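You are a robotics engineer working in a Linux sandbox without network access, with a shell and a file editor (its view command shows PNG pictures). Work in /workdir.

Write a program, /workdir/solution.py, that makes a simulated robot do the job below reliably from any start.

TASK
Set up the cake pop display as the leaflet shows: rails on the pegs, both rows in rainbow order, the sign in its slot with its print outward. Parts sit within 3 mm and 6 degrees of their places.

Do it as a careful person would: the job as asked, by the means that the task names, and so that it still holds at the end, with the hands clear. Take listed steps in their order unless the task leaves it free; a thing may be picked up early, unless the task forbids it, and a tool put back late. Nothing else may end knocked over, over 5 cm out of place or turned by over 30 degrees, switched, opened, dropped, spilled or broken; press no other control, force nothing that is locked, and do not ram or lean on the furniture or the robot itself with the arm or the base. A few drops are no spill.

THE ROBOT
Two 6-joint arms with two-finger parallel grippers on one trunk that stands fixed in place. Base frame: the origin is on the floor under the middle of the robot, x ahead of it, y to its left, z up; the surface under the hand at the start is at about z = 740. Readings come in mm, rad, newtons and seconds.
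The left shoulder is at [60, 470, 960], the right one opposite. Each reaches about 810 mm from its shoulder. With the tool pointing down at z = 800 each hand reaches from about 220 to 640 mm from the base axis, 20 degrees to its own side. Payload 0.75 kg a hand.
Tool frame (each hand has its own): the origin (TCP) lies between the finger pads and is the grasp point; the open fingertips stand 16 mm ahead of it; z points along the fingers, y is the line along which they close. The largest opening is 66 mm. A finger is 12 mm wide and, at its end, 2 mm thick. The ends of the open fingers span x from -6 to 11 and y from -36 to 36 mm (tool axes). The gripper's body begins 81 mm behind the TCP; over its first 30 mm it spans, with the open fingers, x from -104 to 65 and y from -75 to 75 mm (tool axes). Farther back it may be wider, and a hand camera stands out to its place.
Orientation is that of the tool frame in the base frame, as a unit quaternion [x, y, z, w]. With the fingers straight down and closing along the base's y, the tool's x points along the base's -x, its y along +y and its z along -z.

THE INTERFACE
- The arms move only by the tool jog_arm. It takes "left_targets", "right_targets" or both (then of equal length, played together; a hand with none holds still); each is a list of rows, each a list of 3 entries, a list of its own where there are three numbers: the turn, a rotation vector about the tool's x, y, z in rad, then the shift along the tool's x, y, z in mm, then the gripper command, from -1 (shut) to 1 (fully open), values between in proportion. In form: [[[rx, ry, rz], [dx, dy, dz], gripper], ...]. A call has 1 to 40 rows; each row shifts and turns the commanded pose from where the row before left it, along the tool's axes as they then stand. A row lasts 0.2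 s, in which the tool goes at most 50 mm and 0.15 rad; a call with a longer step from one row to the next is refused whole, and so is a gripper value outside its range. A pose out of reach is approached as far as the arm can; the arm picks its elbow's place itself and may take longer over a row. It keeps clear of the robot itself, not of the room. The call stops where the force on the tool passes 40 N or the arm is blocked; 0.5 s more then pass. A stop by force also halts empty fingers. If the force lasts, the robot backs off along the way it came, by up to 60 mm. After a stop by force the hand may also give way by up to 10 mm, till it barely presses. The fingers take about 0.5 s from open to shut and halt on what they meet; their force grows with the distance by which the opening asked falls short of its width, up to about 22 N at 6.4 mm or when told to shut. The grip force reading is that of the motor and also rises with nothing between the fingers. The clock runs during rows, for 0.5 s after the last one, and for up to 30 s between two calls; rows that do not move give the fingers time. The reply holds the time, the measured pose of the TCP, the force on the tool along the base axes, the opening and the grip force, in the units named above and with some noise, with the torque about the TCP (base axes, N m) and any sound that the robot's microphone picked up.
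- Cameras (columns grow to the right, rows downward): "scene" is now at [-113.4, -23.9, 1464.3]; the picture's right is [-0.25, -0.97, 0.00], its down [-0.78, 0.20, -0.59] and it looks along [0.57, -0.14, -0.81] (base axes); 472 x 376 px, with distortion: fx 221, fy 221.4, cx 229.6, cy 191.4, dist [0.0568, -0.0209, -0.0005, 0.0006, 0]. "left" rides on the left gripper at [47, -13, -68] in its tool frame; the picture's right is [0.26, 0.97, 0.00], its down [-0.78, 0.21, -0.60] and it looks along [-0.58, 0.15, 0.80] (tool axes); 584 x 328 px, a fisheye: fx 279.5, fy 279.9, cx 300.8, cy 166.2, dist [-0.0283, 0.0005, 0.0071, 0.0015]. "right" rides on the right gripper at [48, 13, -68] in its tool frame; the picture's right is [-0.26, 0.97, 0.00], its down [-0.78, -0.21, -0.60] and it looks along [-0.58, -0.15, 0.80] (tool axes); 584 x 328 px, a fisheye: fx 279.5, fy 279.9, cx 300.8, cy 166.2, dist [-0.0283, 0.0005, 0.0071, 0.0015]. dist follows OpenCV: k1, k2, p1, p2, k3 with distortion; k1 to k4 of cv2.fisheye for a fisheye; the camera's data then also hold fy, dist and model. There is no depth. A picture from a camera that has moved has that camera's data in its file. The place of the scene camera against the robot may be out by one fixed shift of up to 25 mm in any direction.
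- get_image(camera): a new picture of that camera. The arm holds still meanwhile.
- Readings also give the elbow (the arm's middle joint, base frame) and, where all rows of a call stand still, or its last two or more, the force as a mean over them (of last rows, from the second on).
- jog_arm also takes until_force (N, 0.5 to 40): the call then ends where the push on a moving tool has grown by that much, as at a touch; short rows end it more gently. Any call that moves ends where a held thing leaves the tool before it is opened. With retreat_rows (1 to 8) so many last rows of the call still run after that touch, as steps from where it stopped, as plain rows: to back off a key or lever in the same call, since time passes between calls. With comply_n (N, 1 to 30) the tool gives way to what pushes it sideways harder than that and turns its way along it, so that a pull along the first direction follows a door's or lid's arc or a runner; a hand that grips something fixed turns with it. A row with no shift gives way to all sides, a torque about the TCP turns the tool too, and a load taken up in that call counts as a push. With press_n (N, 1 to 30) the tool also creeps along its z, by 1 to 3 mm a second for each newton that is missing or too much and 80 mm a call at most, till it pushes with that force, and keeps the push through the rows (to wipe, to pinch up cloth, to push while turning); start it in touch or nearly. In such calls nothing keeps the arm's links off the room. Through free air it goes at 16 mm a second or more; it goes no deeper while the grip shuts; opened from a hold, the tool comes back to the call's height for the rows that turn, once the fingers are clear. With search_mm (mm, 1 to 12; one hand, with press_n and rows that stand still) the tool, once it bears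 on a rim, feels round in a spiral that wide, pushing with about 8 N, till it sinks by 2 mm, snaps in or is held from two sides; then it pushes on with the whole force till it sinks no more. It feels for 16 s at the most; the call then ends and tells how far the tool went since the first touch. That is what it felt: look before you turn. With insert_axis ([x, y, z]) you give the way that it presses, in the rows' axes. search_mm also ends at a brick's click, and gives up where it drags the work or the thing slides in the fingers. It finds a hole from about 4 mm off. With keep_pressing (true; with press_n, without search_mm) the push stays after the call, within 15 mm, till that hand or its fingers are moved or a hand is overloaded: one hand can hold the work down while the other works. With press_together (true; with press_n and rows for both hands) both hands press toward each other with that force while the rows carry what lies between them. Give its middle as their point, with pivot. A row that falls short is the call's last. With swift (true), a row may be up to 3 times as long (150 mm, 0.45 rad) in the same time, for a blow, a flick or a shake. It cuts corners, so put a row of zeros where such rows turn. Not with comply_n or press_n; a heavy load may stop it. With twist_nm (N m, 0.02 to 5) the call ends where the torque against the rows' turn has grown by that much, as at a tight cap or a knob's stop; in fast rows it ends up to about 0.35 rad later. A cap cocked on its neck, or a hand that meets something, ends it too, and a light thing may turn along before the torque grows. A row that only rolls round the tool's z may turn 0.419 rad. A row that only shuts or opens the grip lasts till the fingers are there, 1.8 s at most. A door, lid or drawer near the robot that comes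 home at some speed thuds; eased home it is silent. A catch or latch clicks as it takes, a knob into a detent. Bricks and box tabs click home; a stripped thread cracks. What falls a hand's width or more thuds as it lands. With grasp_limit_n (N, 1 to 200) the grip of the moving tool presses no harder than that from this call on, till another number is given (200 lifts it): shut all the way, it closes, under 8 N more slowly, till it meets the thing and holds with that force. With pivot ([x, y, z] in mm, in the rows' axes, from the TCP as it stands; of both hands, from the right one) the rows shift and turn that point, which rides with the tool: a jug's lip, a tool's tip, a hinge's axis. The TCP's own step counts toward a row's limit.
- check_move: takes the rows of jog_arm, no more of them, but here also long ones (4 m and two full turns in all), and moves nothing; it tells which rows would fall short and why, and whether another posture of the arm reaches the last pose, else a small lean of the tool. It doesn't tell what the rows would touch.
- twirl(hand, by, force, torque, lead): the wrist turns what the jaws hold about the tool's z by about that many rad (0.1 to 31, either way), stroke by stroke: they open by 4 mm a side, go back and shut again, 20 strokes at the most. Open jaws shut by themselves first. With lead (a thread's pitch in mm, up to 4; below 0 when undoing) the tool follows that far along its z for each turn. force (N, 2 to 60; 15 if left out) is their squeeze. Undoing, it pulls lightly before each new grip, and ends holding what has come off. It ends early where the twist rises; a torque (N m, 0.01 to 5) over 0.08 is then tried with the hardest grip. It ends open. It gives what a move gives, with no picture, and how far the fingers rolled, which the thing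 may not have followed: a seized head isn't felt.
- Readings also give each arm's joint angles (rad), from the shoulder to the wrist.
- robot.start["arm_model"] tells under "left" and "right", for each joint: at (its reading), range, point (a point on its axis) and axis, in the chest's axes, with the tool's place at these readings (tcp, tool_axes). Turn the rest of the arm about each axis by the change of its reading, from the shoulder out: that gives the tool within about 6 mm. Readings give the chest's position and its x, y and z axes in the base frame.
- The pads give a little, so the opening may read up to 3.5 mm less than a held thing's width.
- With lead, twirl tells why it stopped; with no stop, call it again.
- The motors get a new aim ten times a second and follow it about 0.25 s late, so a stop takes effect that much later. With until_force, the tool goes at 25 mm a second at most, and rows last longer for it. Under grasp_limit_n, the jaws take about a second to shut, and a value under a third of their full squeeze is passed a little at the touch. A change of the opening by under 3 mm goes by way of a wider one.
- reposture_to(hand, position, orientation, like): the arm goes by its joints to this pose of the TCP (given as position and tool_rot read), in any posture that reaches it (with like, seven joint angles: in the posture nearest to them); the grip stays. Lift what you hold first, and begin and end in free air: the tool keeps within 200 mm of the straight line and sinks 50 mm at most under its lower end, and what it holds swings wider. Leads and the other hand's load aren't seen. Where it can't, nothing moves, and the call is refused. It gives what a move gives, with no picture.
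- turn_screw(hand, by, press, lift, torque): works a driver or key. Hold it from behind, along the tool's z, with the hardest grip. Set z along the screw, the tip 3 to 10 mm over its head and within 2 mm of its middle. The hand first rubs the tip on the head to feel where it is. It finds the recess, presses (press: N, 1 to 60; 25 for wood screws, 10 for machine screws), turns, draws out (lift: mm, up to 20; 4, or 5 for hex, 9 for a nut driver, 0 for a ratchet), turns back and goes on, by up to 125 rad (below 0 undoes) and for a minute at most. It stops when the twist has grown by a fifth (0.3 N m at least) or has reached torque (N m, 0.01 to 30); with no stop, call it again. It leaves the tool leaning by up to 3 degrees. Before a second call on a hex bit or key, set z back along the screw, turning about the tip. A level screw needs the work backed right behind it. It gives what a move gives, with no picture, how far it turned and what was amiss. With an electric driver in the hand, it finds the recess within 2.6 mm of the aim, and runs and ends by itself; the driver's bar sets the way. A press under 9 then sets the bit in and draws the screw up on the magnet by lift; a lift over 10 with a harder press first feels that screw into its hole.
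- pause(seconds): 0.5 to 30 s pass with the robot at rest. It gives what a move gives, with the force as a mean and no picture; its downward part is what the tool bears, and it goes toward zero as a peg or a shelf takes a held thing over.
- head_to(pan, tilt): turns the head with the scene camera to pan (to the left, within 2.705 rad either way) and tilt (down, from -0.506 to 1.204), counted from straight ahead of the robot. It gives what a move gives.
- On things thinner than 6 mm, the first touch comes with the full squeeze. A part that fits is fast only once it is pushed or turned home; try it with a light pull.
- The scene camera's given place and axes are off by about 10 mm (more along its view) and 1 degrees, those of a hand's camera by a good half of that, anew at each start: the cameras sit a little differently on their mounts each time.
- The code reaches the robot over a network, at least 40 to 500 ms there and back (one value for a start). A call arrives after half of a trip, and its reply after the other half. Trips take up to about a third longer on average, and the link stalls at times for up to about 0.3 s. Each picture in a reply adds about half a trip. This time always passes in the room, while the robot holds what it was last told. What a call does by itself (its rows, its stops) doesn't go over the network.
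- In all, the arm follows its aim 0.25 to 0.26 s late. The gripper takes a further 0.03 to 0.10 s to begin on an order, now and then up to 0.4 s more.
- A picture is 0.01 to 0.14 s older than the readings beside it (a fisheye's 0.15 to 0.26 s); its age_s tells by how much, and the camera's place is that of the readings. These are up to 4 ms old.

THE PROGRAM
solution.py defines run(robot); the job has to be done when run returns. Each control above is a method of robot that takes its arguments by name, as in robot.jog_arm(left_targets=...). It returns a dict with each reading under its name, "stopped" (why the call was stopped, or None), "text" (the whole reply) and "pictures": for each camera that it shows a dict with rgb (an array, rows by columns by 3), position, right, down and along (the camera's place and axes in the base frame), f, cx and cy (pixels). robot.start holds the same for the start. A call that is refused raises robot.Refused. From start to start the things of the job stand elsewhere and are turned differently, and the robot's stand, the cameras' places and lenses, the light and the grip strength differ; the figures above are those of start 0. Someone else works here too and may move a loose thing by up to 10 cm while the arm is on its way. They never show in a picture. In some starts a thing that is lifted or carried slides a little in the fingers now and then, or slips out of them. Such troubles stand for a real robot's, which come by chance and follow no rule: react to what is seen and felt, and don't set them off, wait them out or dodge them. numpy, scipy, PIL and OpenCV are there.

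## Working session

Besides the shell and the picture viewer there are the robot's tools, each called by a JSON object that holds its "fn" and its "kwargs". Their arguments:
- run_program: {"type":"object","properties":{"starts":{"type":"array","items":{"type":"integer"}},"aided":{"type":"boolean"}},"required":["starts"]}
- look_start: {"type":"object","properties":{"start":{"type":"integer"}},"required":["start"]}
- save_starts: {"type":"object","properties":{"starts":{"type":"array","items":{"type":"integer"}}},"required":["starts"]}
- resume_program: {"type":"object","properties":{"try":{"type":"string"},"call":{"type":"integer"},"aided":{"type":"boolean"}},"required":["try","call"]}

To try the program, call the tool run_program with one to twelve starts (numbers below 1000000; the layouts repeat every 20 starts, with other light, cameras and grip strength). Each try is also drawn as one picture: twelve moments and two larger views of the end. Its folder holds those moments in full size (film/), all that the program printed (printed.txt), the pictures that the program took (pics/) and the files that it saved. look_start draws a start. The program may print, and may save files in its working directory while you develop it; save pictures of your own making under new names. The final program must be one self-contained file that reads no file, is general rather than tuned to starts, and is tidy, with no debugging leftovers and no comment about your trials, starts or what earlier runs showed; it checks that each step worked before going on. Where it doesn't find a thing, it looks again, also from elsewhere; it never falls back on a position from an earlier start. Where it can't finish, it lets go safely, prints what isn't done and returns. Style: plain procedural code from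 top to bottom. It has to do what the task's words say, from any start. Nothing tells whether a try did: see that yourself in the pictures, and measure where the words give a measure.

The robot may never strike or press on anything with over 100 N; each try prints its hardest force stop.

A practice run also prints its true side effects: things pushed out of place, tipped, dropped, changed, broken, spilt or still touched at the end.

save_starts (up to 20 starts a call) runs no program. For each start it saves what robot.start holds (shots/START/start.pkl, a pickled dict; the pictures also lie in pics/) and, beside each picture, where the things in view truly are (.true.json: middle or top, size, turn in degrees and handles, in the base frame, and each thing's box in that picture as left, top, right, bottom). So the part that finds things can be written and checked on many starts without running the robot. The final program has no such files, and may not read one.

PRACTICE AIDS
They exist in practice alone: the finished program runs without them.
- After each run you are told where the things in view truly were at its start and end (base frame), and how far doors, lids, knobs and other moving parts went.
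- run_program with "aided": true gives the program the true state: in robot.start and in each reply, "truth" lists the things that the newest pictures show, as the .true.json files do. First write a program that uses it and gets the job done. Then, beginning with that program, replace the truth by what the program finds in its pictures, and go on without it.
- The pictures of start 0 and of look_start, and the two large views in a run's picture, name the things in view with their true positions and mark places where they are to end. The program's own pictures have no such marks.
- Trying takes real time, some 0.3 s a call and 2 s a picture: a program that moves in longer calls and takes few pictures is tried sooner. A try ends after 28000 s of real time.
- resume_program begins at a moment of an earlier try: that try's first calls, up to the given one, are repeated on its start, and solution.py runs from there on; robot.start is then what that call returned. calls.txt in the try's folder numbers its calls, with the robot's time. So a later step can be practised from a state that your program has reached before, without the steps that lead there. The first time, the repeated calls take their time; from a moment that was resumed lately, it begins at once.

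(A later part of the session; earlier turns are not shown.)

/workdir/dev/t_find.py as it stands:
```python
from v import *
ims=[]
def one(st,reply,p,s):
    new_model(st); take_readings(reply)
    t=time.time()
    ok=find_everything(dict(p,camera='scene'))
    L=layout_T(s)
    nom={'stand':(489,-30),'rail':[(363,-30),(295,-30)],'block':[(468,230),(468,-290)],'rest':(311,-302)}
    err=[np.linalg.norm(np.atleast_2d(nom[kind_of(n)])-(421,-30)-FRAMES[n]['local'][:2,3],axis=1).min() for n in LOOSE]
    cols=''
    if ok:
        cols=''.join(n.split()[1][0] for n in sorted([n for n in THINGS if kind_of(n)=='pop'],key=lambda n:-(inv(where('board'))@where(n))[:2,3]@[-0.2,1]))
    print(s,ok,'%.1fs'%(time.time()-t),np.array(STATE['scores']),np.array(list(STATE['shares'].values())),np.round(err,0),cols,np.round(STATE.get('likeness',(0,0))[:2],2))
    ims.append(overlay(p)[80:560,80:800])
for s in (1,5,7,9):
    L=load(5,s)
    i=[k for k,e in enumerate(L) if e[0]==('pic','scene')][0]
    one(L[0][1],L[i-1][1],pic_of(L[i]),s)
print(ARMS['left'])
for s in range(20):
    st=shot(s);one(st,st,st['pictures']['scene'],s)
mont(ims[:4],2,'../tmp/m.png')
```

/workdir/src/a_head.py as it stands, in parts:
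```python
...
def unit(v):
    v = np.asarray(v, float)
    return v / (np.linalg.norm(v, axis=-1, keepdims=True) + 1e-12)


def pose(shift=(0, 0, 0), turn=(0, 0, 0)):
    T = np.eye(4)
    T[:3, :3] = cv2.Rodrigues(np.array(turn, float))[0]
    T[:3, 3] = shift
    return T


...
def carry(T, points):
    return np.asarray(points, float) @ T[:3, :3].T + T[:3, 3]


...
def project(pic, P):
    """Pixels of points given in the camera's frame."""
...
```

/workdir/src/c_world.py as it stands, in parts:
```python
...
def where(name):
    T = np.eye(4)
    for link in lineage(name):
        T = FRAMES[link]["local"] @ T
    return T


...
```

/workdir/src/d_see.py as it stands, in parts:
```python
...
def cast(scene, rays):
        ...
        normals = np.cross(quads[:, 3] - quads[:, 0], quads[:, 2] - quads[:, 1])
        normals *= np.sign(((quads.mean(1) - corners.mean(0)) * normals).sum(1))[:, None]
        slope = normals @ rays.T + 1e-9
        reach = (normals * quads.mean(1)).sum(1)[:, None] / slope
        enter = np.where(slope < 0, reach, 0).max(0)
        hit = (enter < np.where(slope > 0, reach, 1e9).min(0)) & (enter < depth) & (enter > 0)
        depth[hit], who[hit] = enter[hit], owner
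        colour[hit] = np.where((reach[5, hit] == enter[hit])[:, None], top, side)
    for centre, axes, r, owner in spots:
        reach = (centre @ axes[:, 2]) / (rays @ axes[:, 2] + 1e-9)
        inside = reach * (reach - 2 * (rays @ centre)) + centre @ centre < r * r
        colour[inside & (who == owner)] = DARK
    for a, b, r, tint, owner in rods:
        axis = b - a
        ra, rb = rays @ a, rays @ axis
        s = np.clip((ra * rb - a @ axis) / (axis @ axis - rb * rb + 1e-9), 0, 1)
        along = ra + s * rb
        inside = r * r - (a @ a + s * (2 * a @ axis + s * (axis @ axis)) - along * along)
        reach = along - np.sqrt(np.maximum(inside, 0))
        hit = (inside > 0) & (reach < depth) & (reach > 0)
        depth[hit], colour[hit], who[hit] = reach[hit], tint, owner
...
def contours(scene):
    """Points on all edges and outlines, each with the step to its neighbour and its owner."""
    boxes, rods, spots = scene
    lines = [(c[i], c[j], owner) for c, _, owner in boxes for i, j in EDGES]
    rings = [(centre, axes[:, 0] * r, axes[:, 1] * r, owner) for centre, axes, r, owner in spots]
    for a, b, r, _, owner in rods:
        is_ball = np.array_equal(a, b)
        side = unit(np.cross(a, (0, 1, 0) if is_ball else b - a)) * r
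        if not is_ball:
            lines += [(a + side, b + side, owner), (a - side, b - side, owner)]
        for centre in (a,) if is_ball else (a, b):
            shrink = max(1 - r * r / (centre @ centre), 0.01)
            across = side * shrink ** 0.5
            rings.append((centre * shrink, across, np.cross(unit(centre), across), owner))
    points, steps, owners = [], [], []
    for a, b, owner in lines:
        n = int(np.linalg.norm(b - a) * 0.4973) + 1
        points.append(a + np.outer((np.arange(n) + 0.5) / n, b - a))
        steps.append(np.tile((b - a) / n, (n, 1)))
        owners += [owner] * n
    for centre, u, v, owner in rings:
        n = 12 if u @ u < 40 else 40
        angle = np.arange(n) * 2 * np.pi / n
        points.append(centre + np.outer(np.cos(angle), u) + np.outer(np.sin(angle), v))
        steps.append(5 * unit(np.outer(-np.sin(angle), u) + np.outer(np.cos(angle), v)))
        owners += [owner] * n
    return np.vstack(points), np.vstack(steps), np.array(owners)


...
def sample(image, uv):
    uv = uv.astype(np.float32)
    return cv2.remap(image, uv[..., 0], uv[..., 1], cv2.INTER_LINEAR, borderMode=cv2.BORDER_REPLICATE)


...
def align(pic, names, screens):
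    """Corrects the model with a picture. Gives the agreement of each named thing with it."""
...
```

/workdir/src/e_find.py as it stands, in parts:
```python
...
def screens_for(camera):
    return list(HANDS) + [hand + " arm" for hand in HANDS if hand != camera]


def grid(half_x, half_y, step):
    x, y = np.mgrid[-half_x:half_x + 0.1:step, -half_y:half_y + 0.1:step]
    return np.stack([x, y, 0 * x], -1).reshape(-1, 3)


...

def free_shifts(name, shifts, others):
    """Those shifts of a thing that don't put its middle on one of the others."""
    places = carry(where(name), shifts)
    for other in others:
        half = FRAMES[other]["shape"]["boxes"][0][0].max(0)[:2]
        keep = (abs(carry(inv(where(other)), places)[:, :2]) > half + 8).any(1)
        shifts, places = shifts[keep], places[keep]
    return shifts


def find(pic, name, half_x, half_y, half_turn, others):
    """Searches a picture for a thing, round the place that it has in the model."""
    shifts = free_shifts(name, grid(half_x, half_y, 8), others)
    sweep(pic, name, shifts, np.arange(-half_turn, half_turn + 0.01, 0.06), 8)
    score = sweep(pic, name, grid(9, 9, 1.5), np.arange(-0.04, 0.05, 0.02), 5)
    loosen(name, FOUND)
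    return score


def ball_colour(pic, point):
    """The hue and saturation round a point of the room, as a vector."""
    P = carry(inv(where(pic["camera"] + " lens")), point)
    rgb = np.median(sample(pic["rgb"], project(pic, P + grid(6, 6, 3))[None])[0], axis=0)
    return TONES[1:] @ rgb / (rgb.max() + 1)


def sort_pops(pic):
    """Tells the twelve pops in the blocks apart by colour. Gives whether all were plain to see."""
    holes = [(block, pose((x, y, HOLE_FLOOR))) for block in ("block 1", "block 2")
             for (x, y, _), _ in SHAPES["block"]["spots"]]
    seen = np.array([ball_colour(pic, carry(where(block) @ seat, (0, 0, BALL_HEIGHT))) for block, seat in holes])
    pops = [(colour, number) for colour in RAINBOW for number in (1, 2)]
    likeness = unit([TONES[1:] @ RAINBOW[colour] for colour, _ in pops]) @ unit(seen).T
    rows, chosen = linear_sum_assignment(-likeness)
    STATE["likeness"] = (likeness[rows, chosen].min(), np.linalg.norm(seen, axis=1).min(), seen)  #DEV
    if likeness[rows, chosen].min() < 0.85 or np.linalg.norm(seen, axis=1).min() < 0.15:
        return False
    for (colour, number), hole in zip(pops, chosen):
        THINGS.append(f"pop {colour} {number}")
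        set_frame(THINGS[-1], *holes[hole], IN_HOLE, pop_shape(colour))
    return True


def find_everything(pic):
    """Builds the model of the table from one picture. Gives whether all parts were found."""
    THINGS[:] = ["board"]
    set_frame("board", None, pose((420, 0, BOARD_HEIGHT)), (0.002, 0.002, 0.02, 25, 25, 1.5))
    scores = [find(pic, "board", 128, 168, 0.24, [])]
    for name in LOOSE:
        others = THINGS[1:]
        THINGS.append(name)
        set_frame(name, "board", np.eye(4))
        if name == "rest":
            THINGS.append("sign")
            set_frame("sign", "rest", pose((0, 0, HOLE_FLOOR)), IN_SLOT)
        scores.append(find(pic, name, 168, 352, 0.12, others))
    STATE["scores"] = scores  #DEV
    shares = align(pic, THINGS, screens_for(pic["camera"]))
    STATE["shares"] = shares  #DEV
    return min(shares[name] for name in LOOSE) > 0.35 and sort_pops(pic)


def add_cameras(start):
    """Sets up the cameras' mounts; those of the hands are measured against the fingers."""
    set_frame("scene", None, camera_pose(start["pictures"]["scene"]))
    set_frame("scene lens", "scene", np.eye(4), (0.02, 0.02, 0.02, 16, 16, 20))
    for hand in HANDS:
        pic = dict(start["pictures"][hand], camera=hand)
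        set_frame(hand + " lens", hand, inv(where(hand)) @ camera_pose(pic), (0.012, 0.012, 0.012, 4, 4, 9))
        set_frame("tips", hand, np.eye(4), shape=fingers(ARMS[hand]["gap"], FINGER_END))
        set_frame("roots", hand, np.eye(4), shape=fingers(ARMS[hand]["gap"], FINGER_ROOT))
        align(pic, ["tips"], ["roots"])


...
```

View /workdir/tmp/m.png

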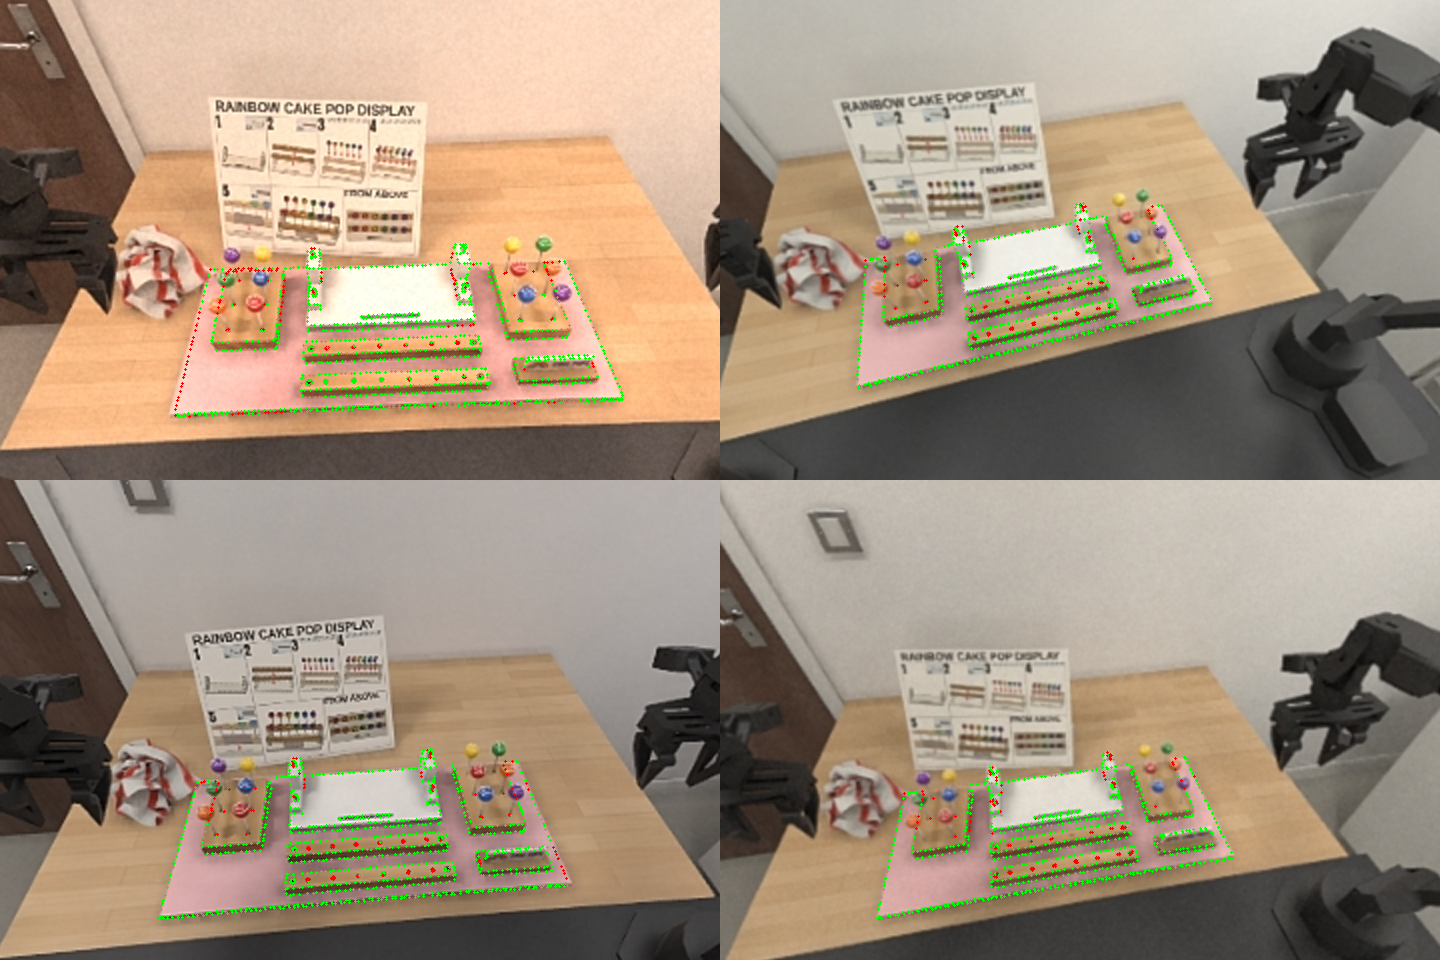

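```bash
cd /workdir; python - <<'E'
s=open('/workdir/src/e_find.py').read()
a=s.index('def free_shifts');b=s.index('def find(pic')
s=s[:a]+'''def half_size(name):
    return FRAMES[name]["shape"]["boxes"][0][0].max(0)[:2]


def free_shifts(name, shifts, others):
    """Those shifts of a thing that don't put it on one of the others."""
    for other in others:
        apart = abs(carry(inv(where(other)) @ where(name), shifts)[:, :2])
        shifts = shifts[(apart > half_size(other) + half_size(name) - 12).any(1)]
    return shifts


'''+s[b:]
a=s.index('def ball_colour');b=s.index('    for (colour, number), hole in zip')
s=s[:a]+'''def colours_round(pic, point):
    """The picture's colours in a small patch round a point of the room."""
    P = carry(inv(where(pic["camera"] + " lens")), point)
    soft = cv2.GaussianBlur(pic["rgb"], (0, 0), 4 * pic["f"] / np.linalg.norm(P))
    return sample(soft, project(pic, P + grid(9, 9, 3))[None])[0].astype(float)


def sort_pops(pic):
    """Tells the twelve pops in the blocks apart by colour. Gives whether all were plain to see."""
    holes = [(block, pose((x, y, HOLE_FLOOR))) for block in ("block 1", "block 2")
             for (x, y, _), _ in SHAPES["block"]["spots"]]
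    white = np.median(colours_round(pic, carry(where("stand"), (0, 0, 18))), axis=0)
    seen = np.array([colours_round(pic, carry(where(block) @ seat, (0, 0, BALL_HEIGHT))) for block, seat in holes])
    pops = [(colour, number) for colour in RAINBOW for number in (1, 2)]
    misfit = np.array([np.linalg.norm(unit(seen / white) - unit(RAINBOW[colour]), axis=2).min(1) for colour, _ in pops])
    rows, chosen = linear_sum_assignment(misfit ** 2)
    STATE["likeness"] = (misfit[rows, chosen].max(), misfit, chosen)  #DEV
    if misfit[rows, chosen].max() > 0.3:
        return False
'''+s[b:]
s=s.replace('''    scores = [find(pic, "board", 128, 168, 0.24, [])]
''','''    scores = [find(pic, "board", 128, 168, 0.24, [])]
    doubt = STATE["cov"]
    for _ in range(2):
        align(pic, THINGS, screens_for(pic["camera"]))
        STATE["cov"] = doubt
''')
s=s.replace('(0.02, 0.02, 0.02, 16, 16, 20)','(0.02, 0.02, 0.02, 16, 16, 28)')
open('/workdir/src/e_find.py','w').write(s)
s=open('/workdir/src/d_see.py').read()
s=s.replace('''for centre, axes, r, owner in spots]
    for a, b, r, _, owner in rods:''','''for centre, axes, r, owner in spots
             if np.linalg.norm(centre) < 200 * r]
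    for a, b, r, _, owner in rods:
        if np.linalg.norm(a) > 200 * r:
            continue''')
open('/workdir/src/d_see.py','w').write(s)
E
cd dev; sed -i "s/np.round(STATE.get('likeness',(0,0))\[:2\],2)/np.round(STATE.get('likeness',(0,0))[0],2)/" t_find.py; echo "print(STATE['likeness'][1][::2][:,STATE['likeness'][2]])" >> t_find.py; python t_find.py
```

```text
1 True 1.0s [0.25 0.45 0.46 0.46 0.49 0.44 0.47] [0.89 0.81 0.91 0.92 0.89 0.8  0.92 0.72] [1. 1. 1. 3. 2. 0.] ogprbybrypog 0.27
5 True 0.9s [0.32 0.38 0.49 0.41 0.45 0.42 0.37] [0.95 0.74 0.83 0.84 0.83 0.82 0.67 0.75] [0. 0. 0. 3. 2. 0.] ogprbybrypog 0.25
7 True 0.9s [0.26 0.38 0.43 0.4  0.44 0.42 0.39] [0.92 0.84 0.91 0.91 0.83 0.79 0.78 0.8 ] [1. 1. 1. 4. 2. 1.] ogprbybrypog 0.21
9 True 0.8s [0.26 0.36 0.38 0.39 0.42 0.39 0.34] [0.95 0.75 0.69 0.77 0.83 0.74 0.81 0.75] [0. 1. 1. 3. 2. 0.] ogprbybrypog 0.27
{'shoulder': array([ 59.8, 470.1, 960. ]), 'lengths': array([305.87, 299.99, 199.74]), 'q': array([-0.63, -0.23,  1.84, -0.01,  1.52, -0.62]), 'aim': array([-0.95,  0.68,  0.79, -0.  ,  1.7 , -0.94]), 'signs': array([-1.,  1.,  1., -1.,  1., -1.]), 'zero': array([-0. ,  0.2, -0.2,  0. , -0. , -0. ]), 'terms': slice(0, 12, None), 'errors': array([[0., 0., 0., 0., 0., 0.],
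       [0., 0., 0., 0., 0., 0.]]), 'sag': array([0.  , 0.01, 0.  , 0.  , 0.  , 0.  ]), 'friction': array([0.  , 0.01, 0.01, 0.  , 0.  , 0.  ]), 'opening': 66, 'gap': 66.1}
0 True 0.9s [0.27 0.38 0.44 0.46 0.47 0.43 0.43] [0.92 0.81 0.91 0.91 0.9  0.82 0.89 0.73] [1. 1. 1. 2. 3. 1.] ogprbybrypog 0.25
1 True 0.9s [0.26 0.42 0.45 0.48 0.48 0.42 0.5 ] [0.93 0.78 0.91 0.92 0.84 0.8  0.92 0.72] [1. 1. 1. 2. 3. 1.] ogprbybrypog 0.24
2 False 0.9s [0.36 0.4  0.44 0.46 0.47 0.42 0.4 ] [0.93 0.79 0.85 0.86 0.89 0.76 0.83 0.77] [1. 0. 0. 3. 2. 0.]  0.41
3 True 0.9s [0.3  0.41 0.46 0.47 0.49 0.44 0.44] [0.96 0.72 0.91 0.92 0.92 0.82 0.9  0.68] [0. 1. 1. 3. 2. 0.] ogprbybrypog 0.23
4 True 0.9s [0.24 0.39 0.46 0.45 0.47 0.37 0.42] [0.93 0.83 0.87 0.92 0.86 0.76 0.89 0.79] [2. 2. 2. 2. 3. 1.] ogprbybrypog 0.21
5 False 0.8s [0.3  0.37 0.48 0.43 0.46 0.41 0.38] [0.93 0.69 0.83 0.89 0.86 0.78 0.74 0.62] [0. 0. 1. 3. 3. 1.]  0.35
6 True 0.9s [0.26 0.38 0.46 0.44 0.5  0.42 0.44] [0.95 0.82 0.9  0.85 0.89 0.82 0.81 0.77] [1. 1. 1. 3. 2. 1.] ogprbybrypog 0.22
7 True 1.0s [0.25 0.37 0.4  0.41 0.45 0.42 0.41] [0.92 0.83 0.86 0.91 0.85 0.77 0.91 0.8 ] [1. 1. 1. 3. 2. 1.] ogprbybrypog 0.2
8 True 0.9s [0.33 0.43 0.48 0.47 0.51 0.45 0.41] [0.97 0.74 0.9  0.91 0.89 0.87 0.83 0.66] [1. 1. 1. 3. 3. 1.] ogprbybrypog 0.2
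9 True 0.8s [0.26 0.33 0.38 0.39 0.42 0.39 0.34] [0.91 0.73 0.64 0.85 0.83 0.71 0.88 0.62] [0. 1. 1. 3. 2. 0.] ogprbybrypog 0.28
10 True 0.8s [0.24 0.39 0.45 0.45 0.47 0.42 0.42] [0.95 0.81 0.9  0.91 0.92 0.79 0.76 0.67] [0. 1. 1. 3. 2. 1.] ogprbybrypog 0.27
11 True 1.0s [0.26 0.41 0.43 0.44 0.49 0.42 0.47] [0.92 0.73 0.91 0.91 0.9  0.86 0.9  0.72] [2. 1. 1. 3. 3. 0.] ogprbybrypog 0.24
12 True 0.8s [0.27 0.39 0.46 0.43 0.46 0.41 0.41] [0.95 0.77 0.78 0.88 0.87 0.85 0.74 0.61] [0. 1. 1. 3. 1. 1.] ogprbybrypog 0.26
13 False 1.0s [0.24 0.37 0.43 0.43 0.41 0.39 0.41] [0.94 0.75 0.91 0.89 0.9  0.57 0.9  0.83] [1. 1. 1. 3. 3. 1.]  0.42
14 True 1.1s [0.26 0.38 0.43 0.43 0.47 0.41 0.45] [0.91 0.77 0.91 0.91 0.89 0.75 0.91 0.72] [1. 1. 1. 3. 2. 1.] ogprbybrypog 0.23
15 True 1.0s [0.25 0.42 0.46 0.44 0.47 0.42 0.47] [0.88 0.81 0.92 0.92 0.82 0.77 0.92 0.72] [1. 1. 1. 3. 2. 1.] ogprbybrypog 0.2
16 True 0.9s [0.31 0.37 0.47 0.46 0.46 0.42 0.42] [0.95 0.85 0.9  0.89 0.86 0.8  0.89 0.75] [0. 1. 1. 3. 3. 1.] ogprbybrypog 0.21
17 True 0.9s [0.26 0.39 0.44 0.45 0.49 0.39 0.45] [0.92 0.75 0.91 0.92 0.89 0.73 0.91 0.59] [1. 1. 0. 2. 2. 0.] ogprbybrypog 0.25
18 False 0.9s [0.22 0.38 0.42 0.44 0.48 0.41 0.44] [0.93 0.76 0.91 0.92 0.89 0.67 0.91 0.72] [2. 2. 2. 2. 3. 1.]  0.32
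19 True 1.0s [0.46 0.44 0.48 0.5  0.5  0.47 0.43] [0.94 0.84 0.91 0.92 0.9  0.82 0.91 0.45] [1. 1. 1. 2. 3. 1.] ogprbybrypog 0.29
[[0.15 0.18 0.24 0.27 0.44 0.42 0.56 0.52 0.49 0.51 0.45 0.46]
 [0.13 0.14 0.08 0.12 0.26 0.32 0.46 0.41 0.42 0.44 0.43 0.41]
 [0.26 0.27 0.2  0.19 0.13 0.29 0.33 0.34 0.4  0.42 0.47 0.41]
 [0.43 0.43 0.38 0.37 0.33 0.38 0.14 0.13 0.39 0.39 0.41 0.41]
 [0.59 0.6  0.57 0.55 0.6  0.55 0.52 0.55 0.27 0.27 0.42 0.42]
 [0.37 0.37 0.39 0.37 0.44 0.36 0.4  0.43 0.25 0.25 0.15 0.14]]
```

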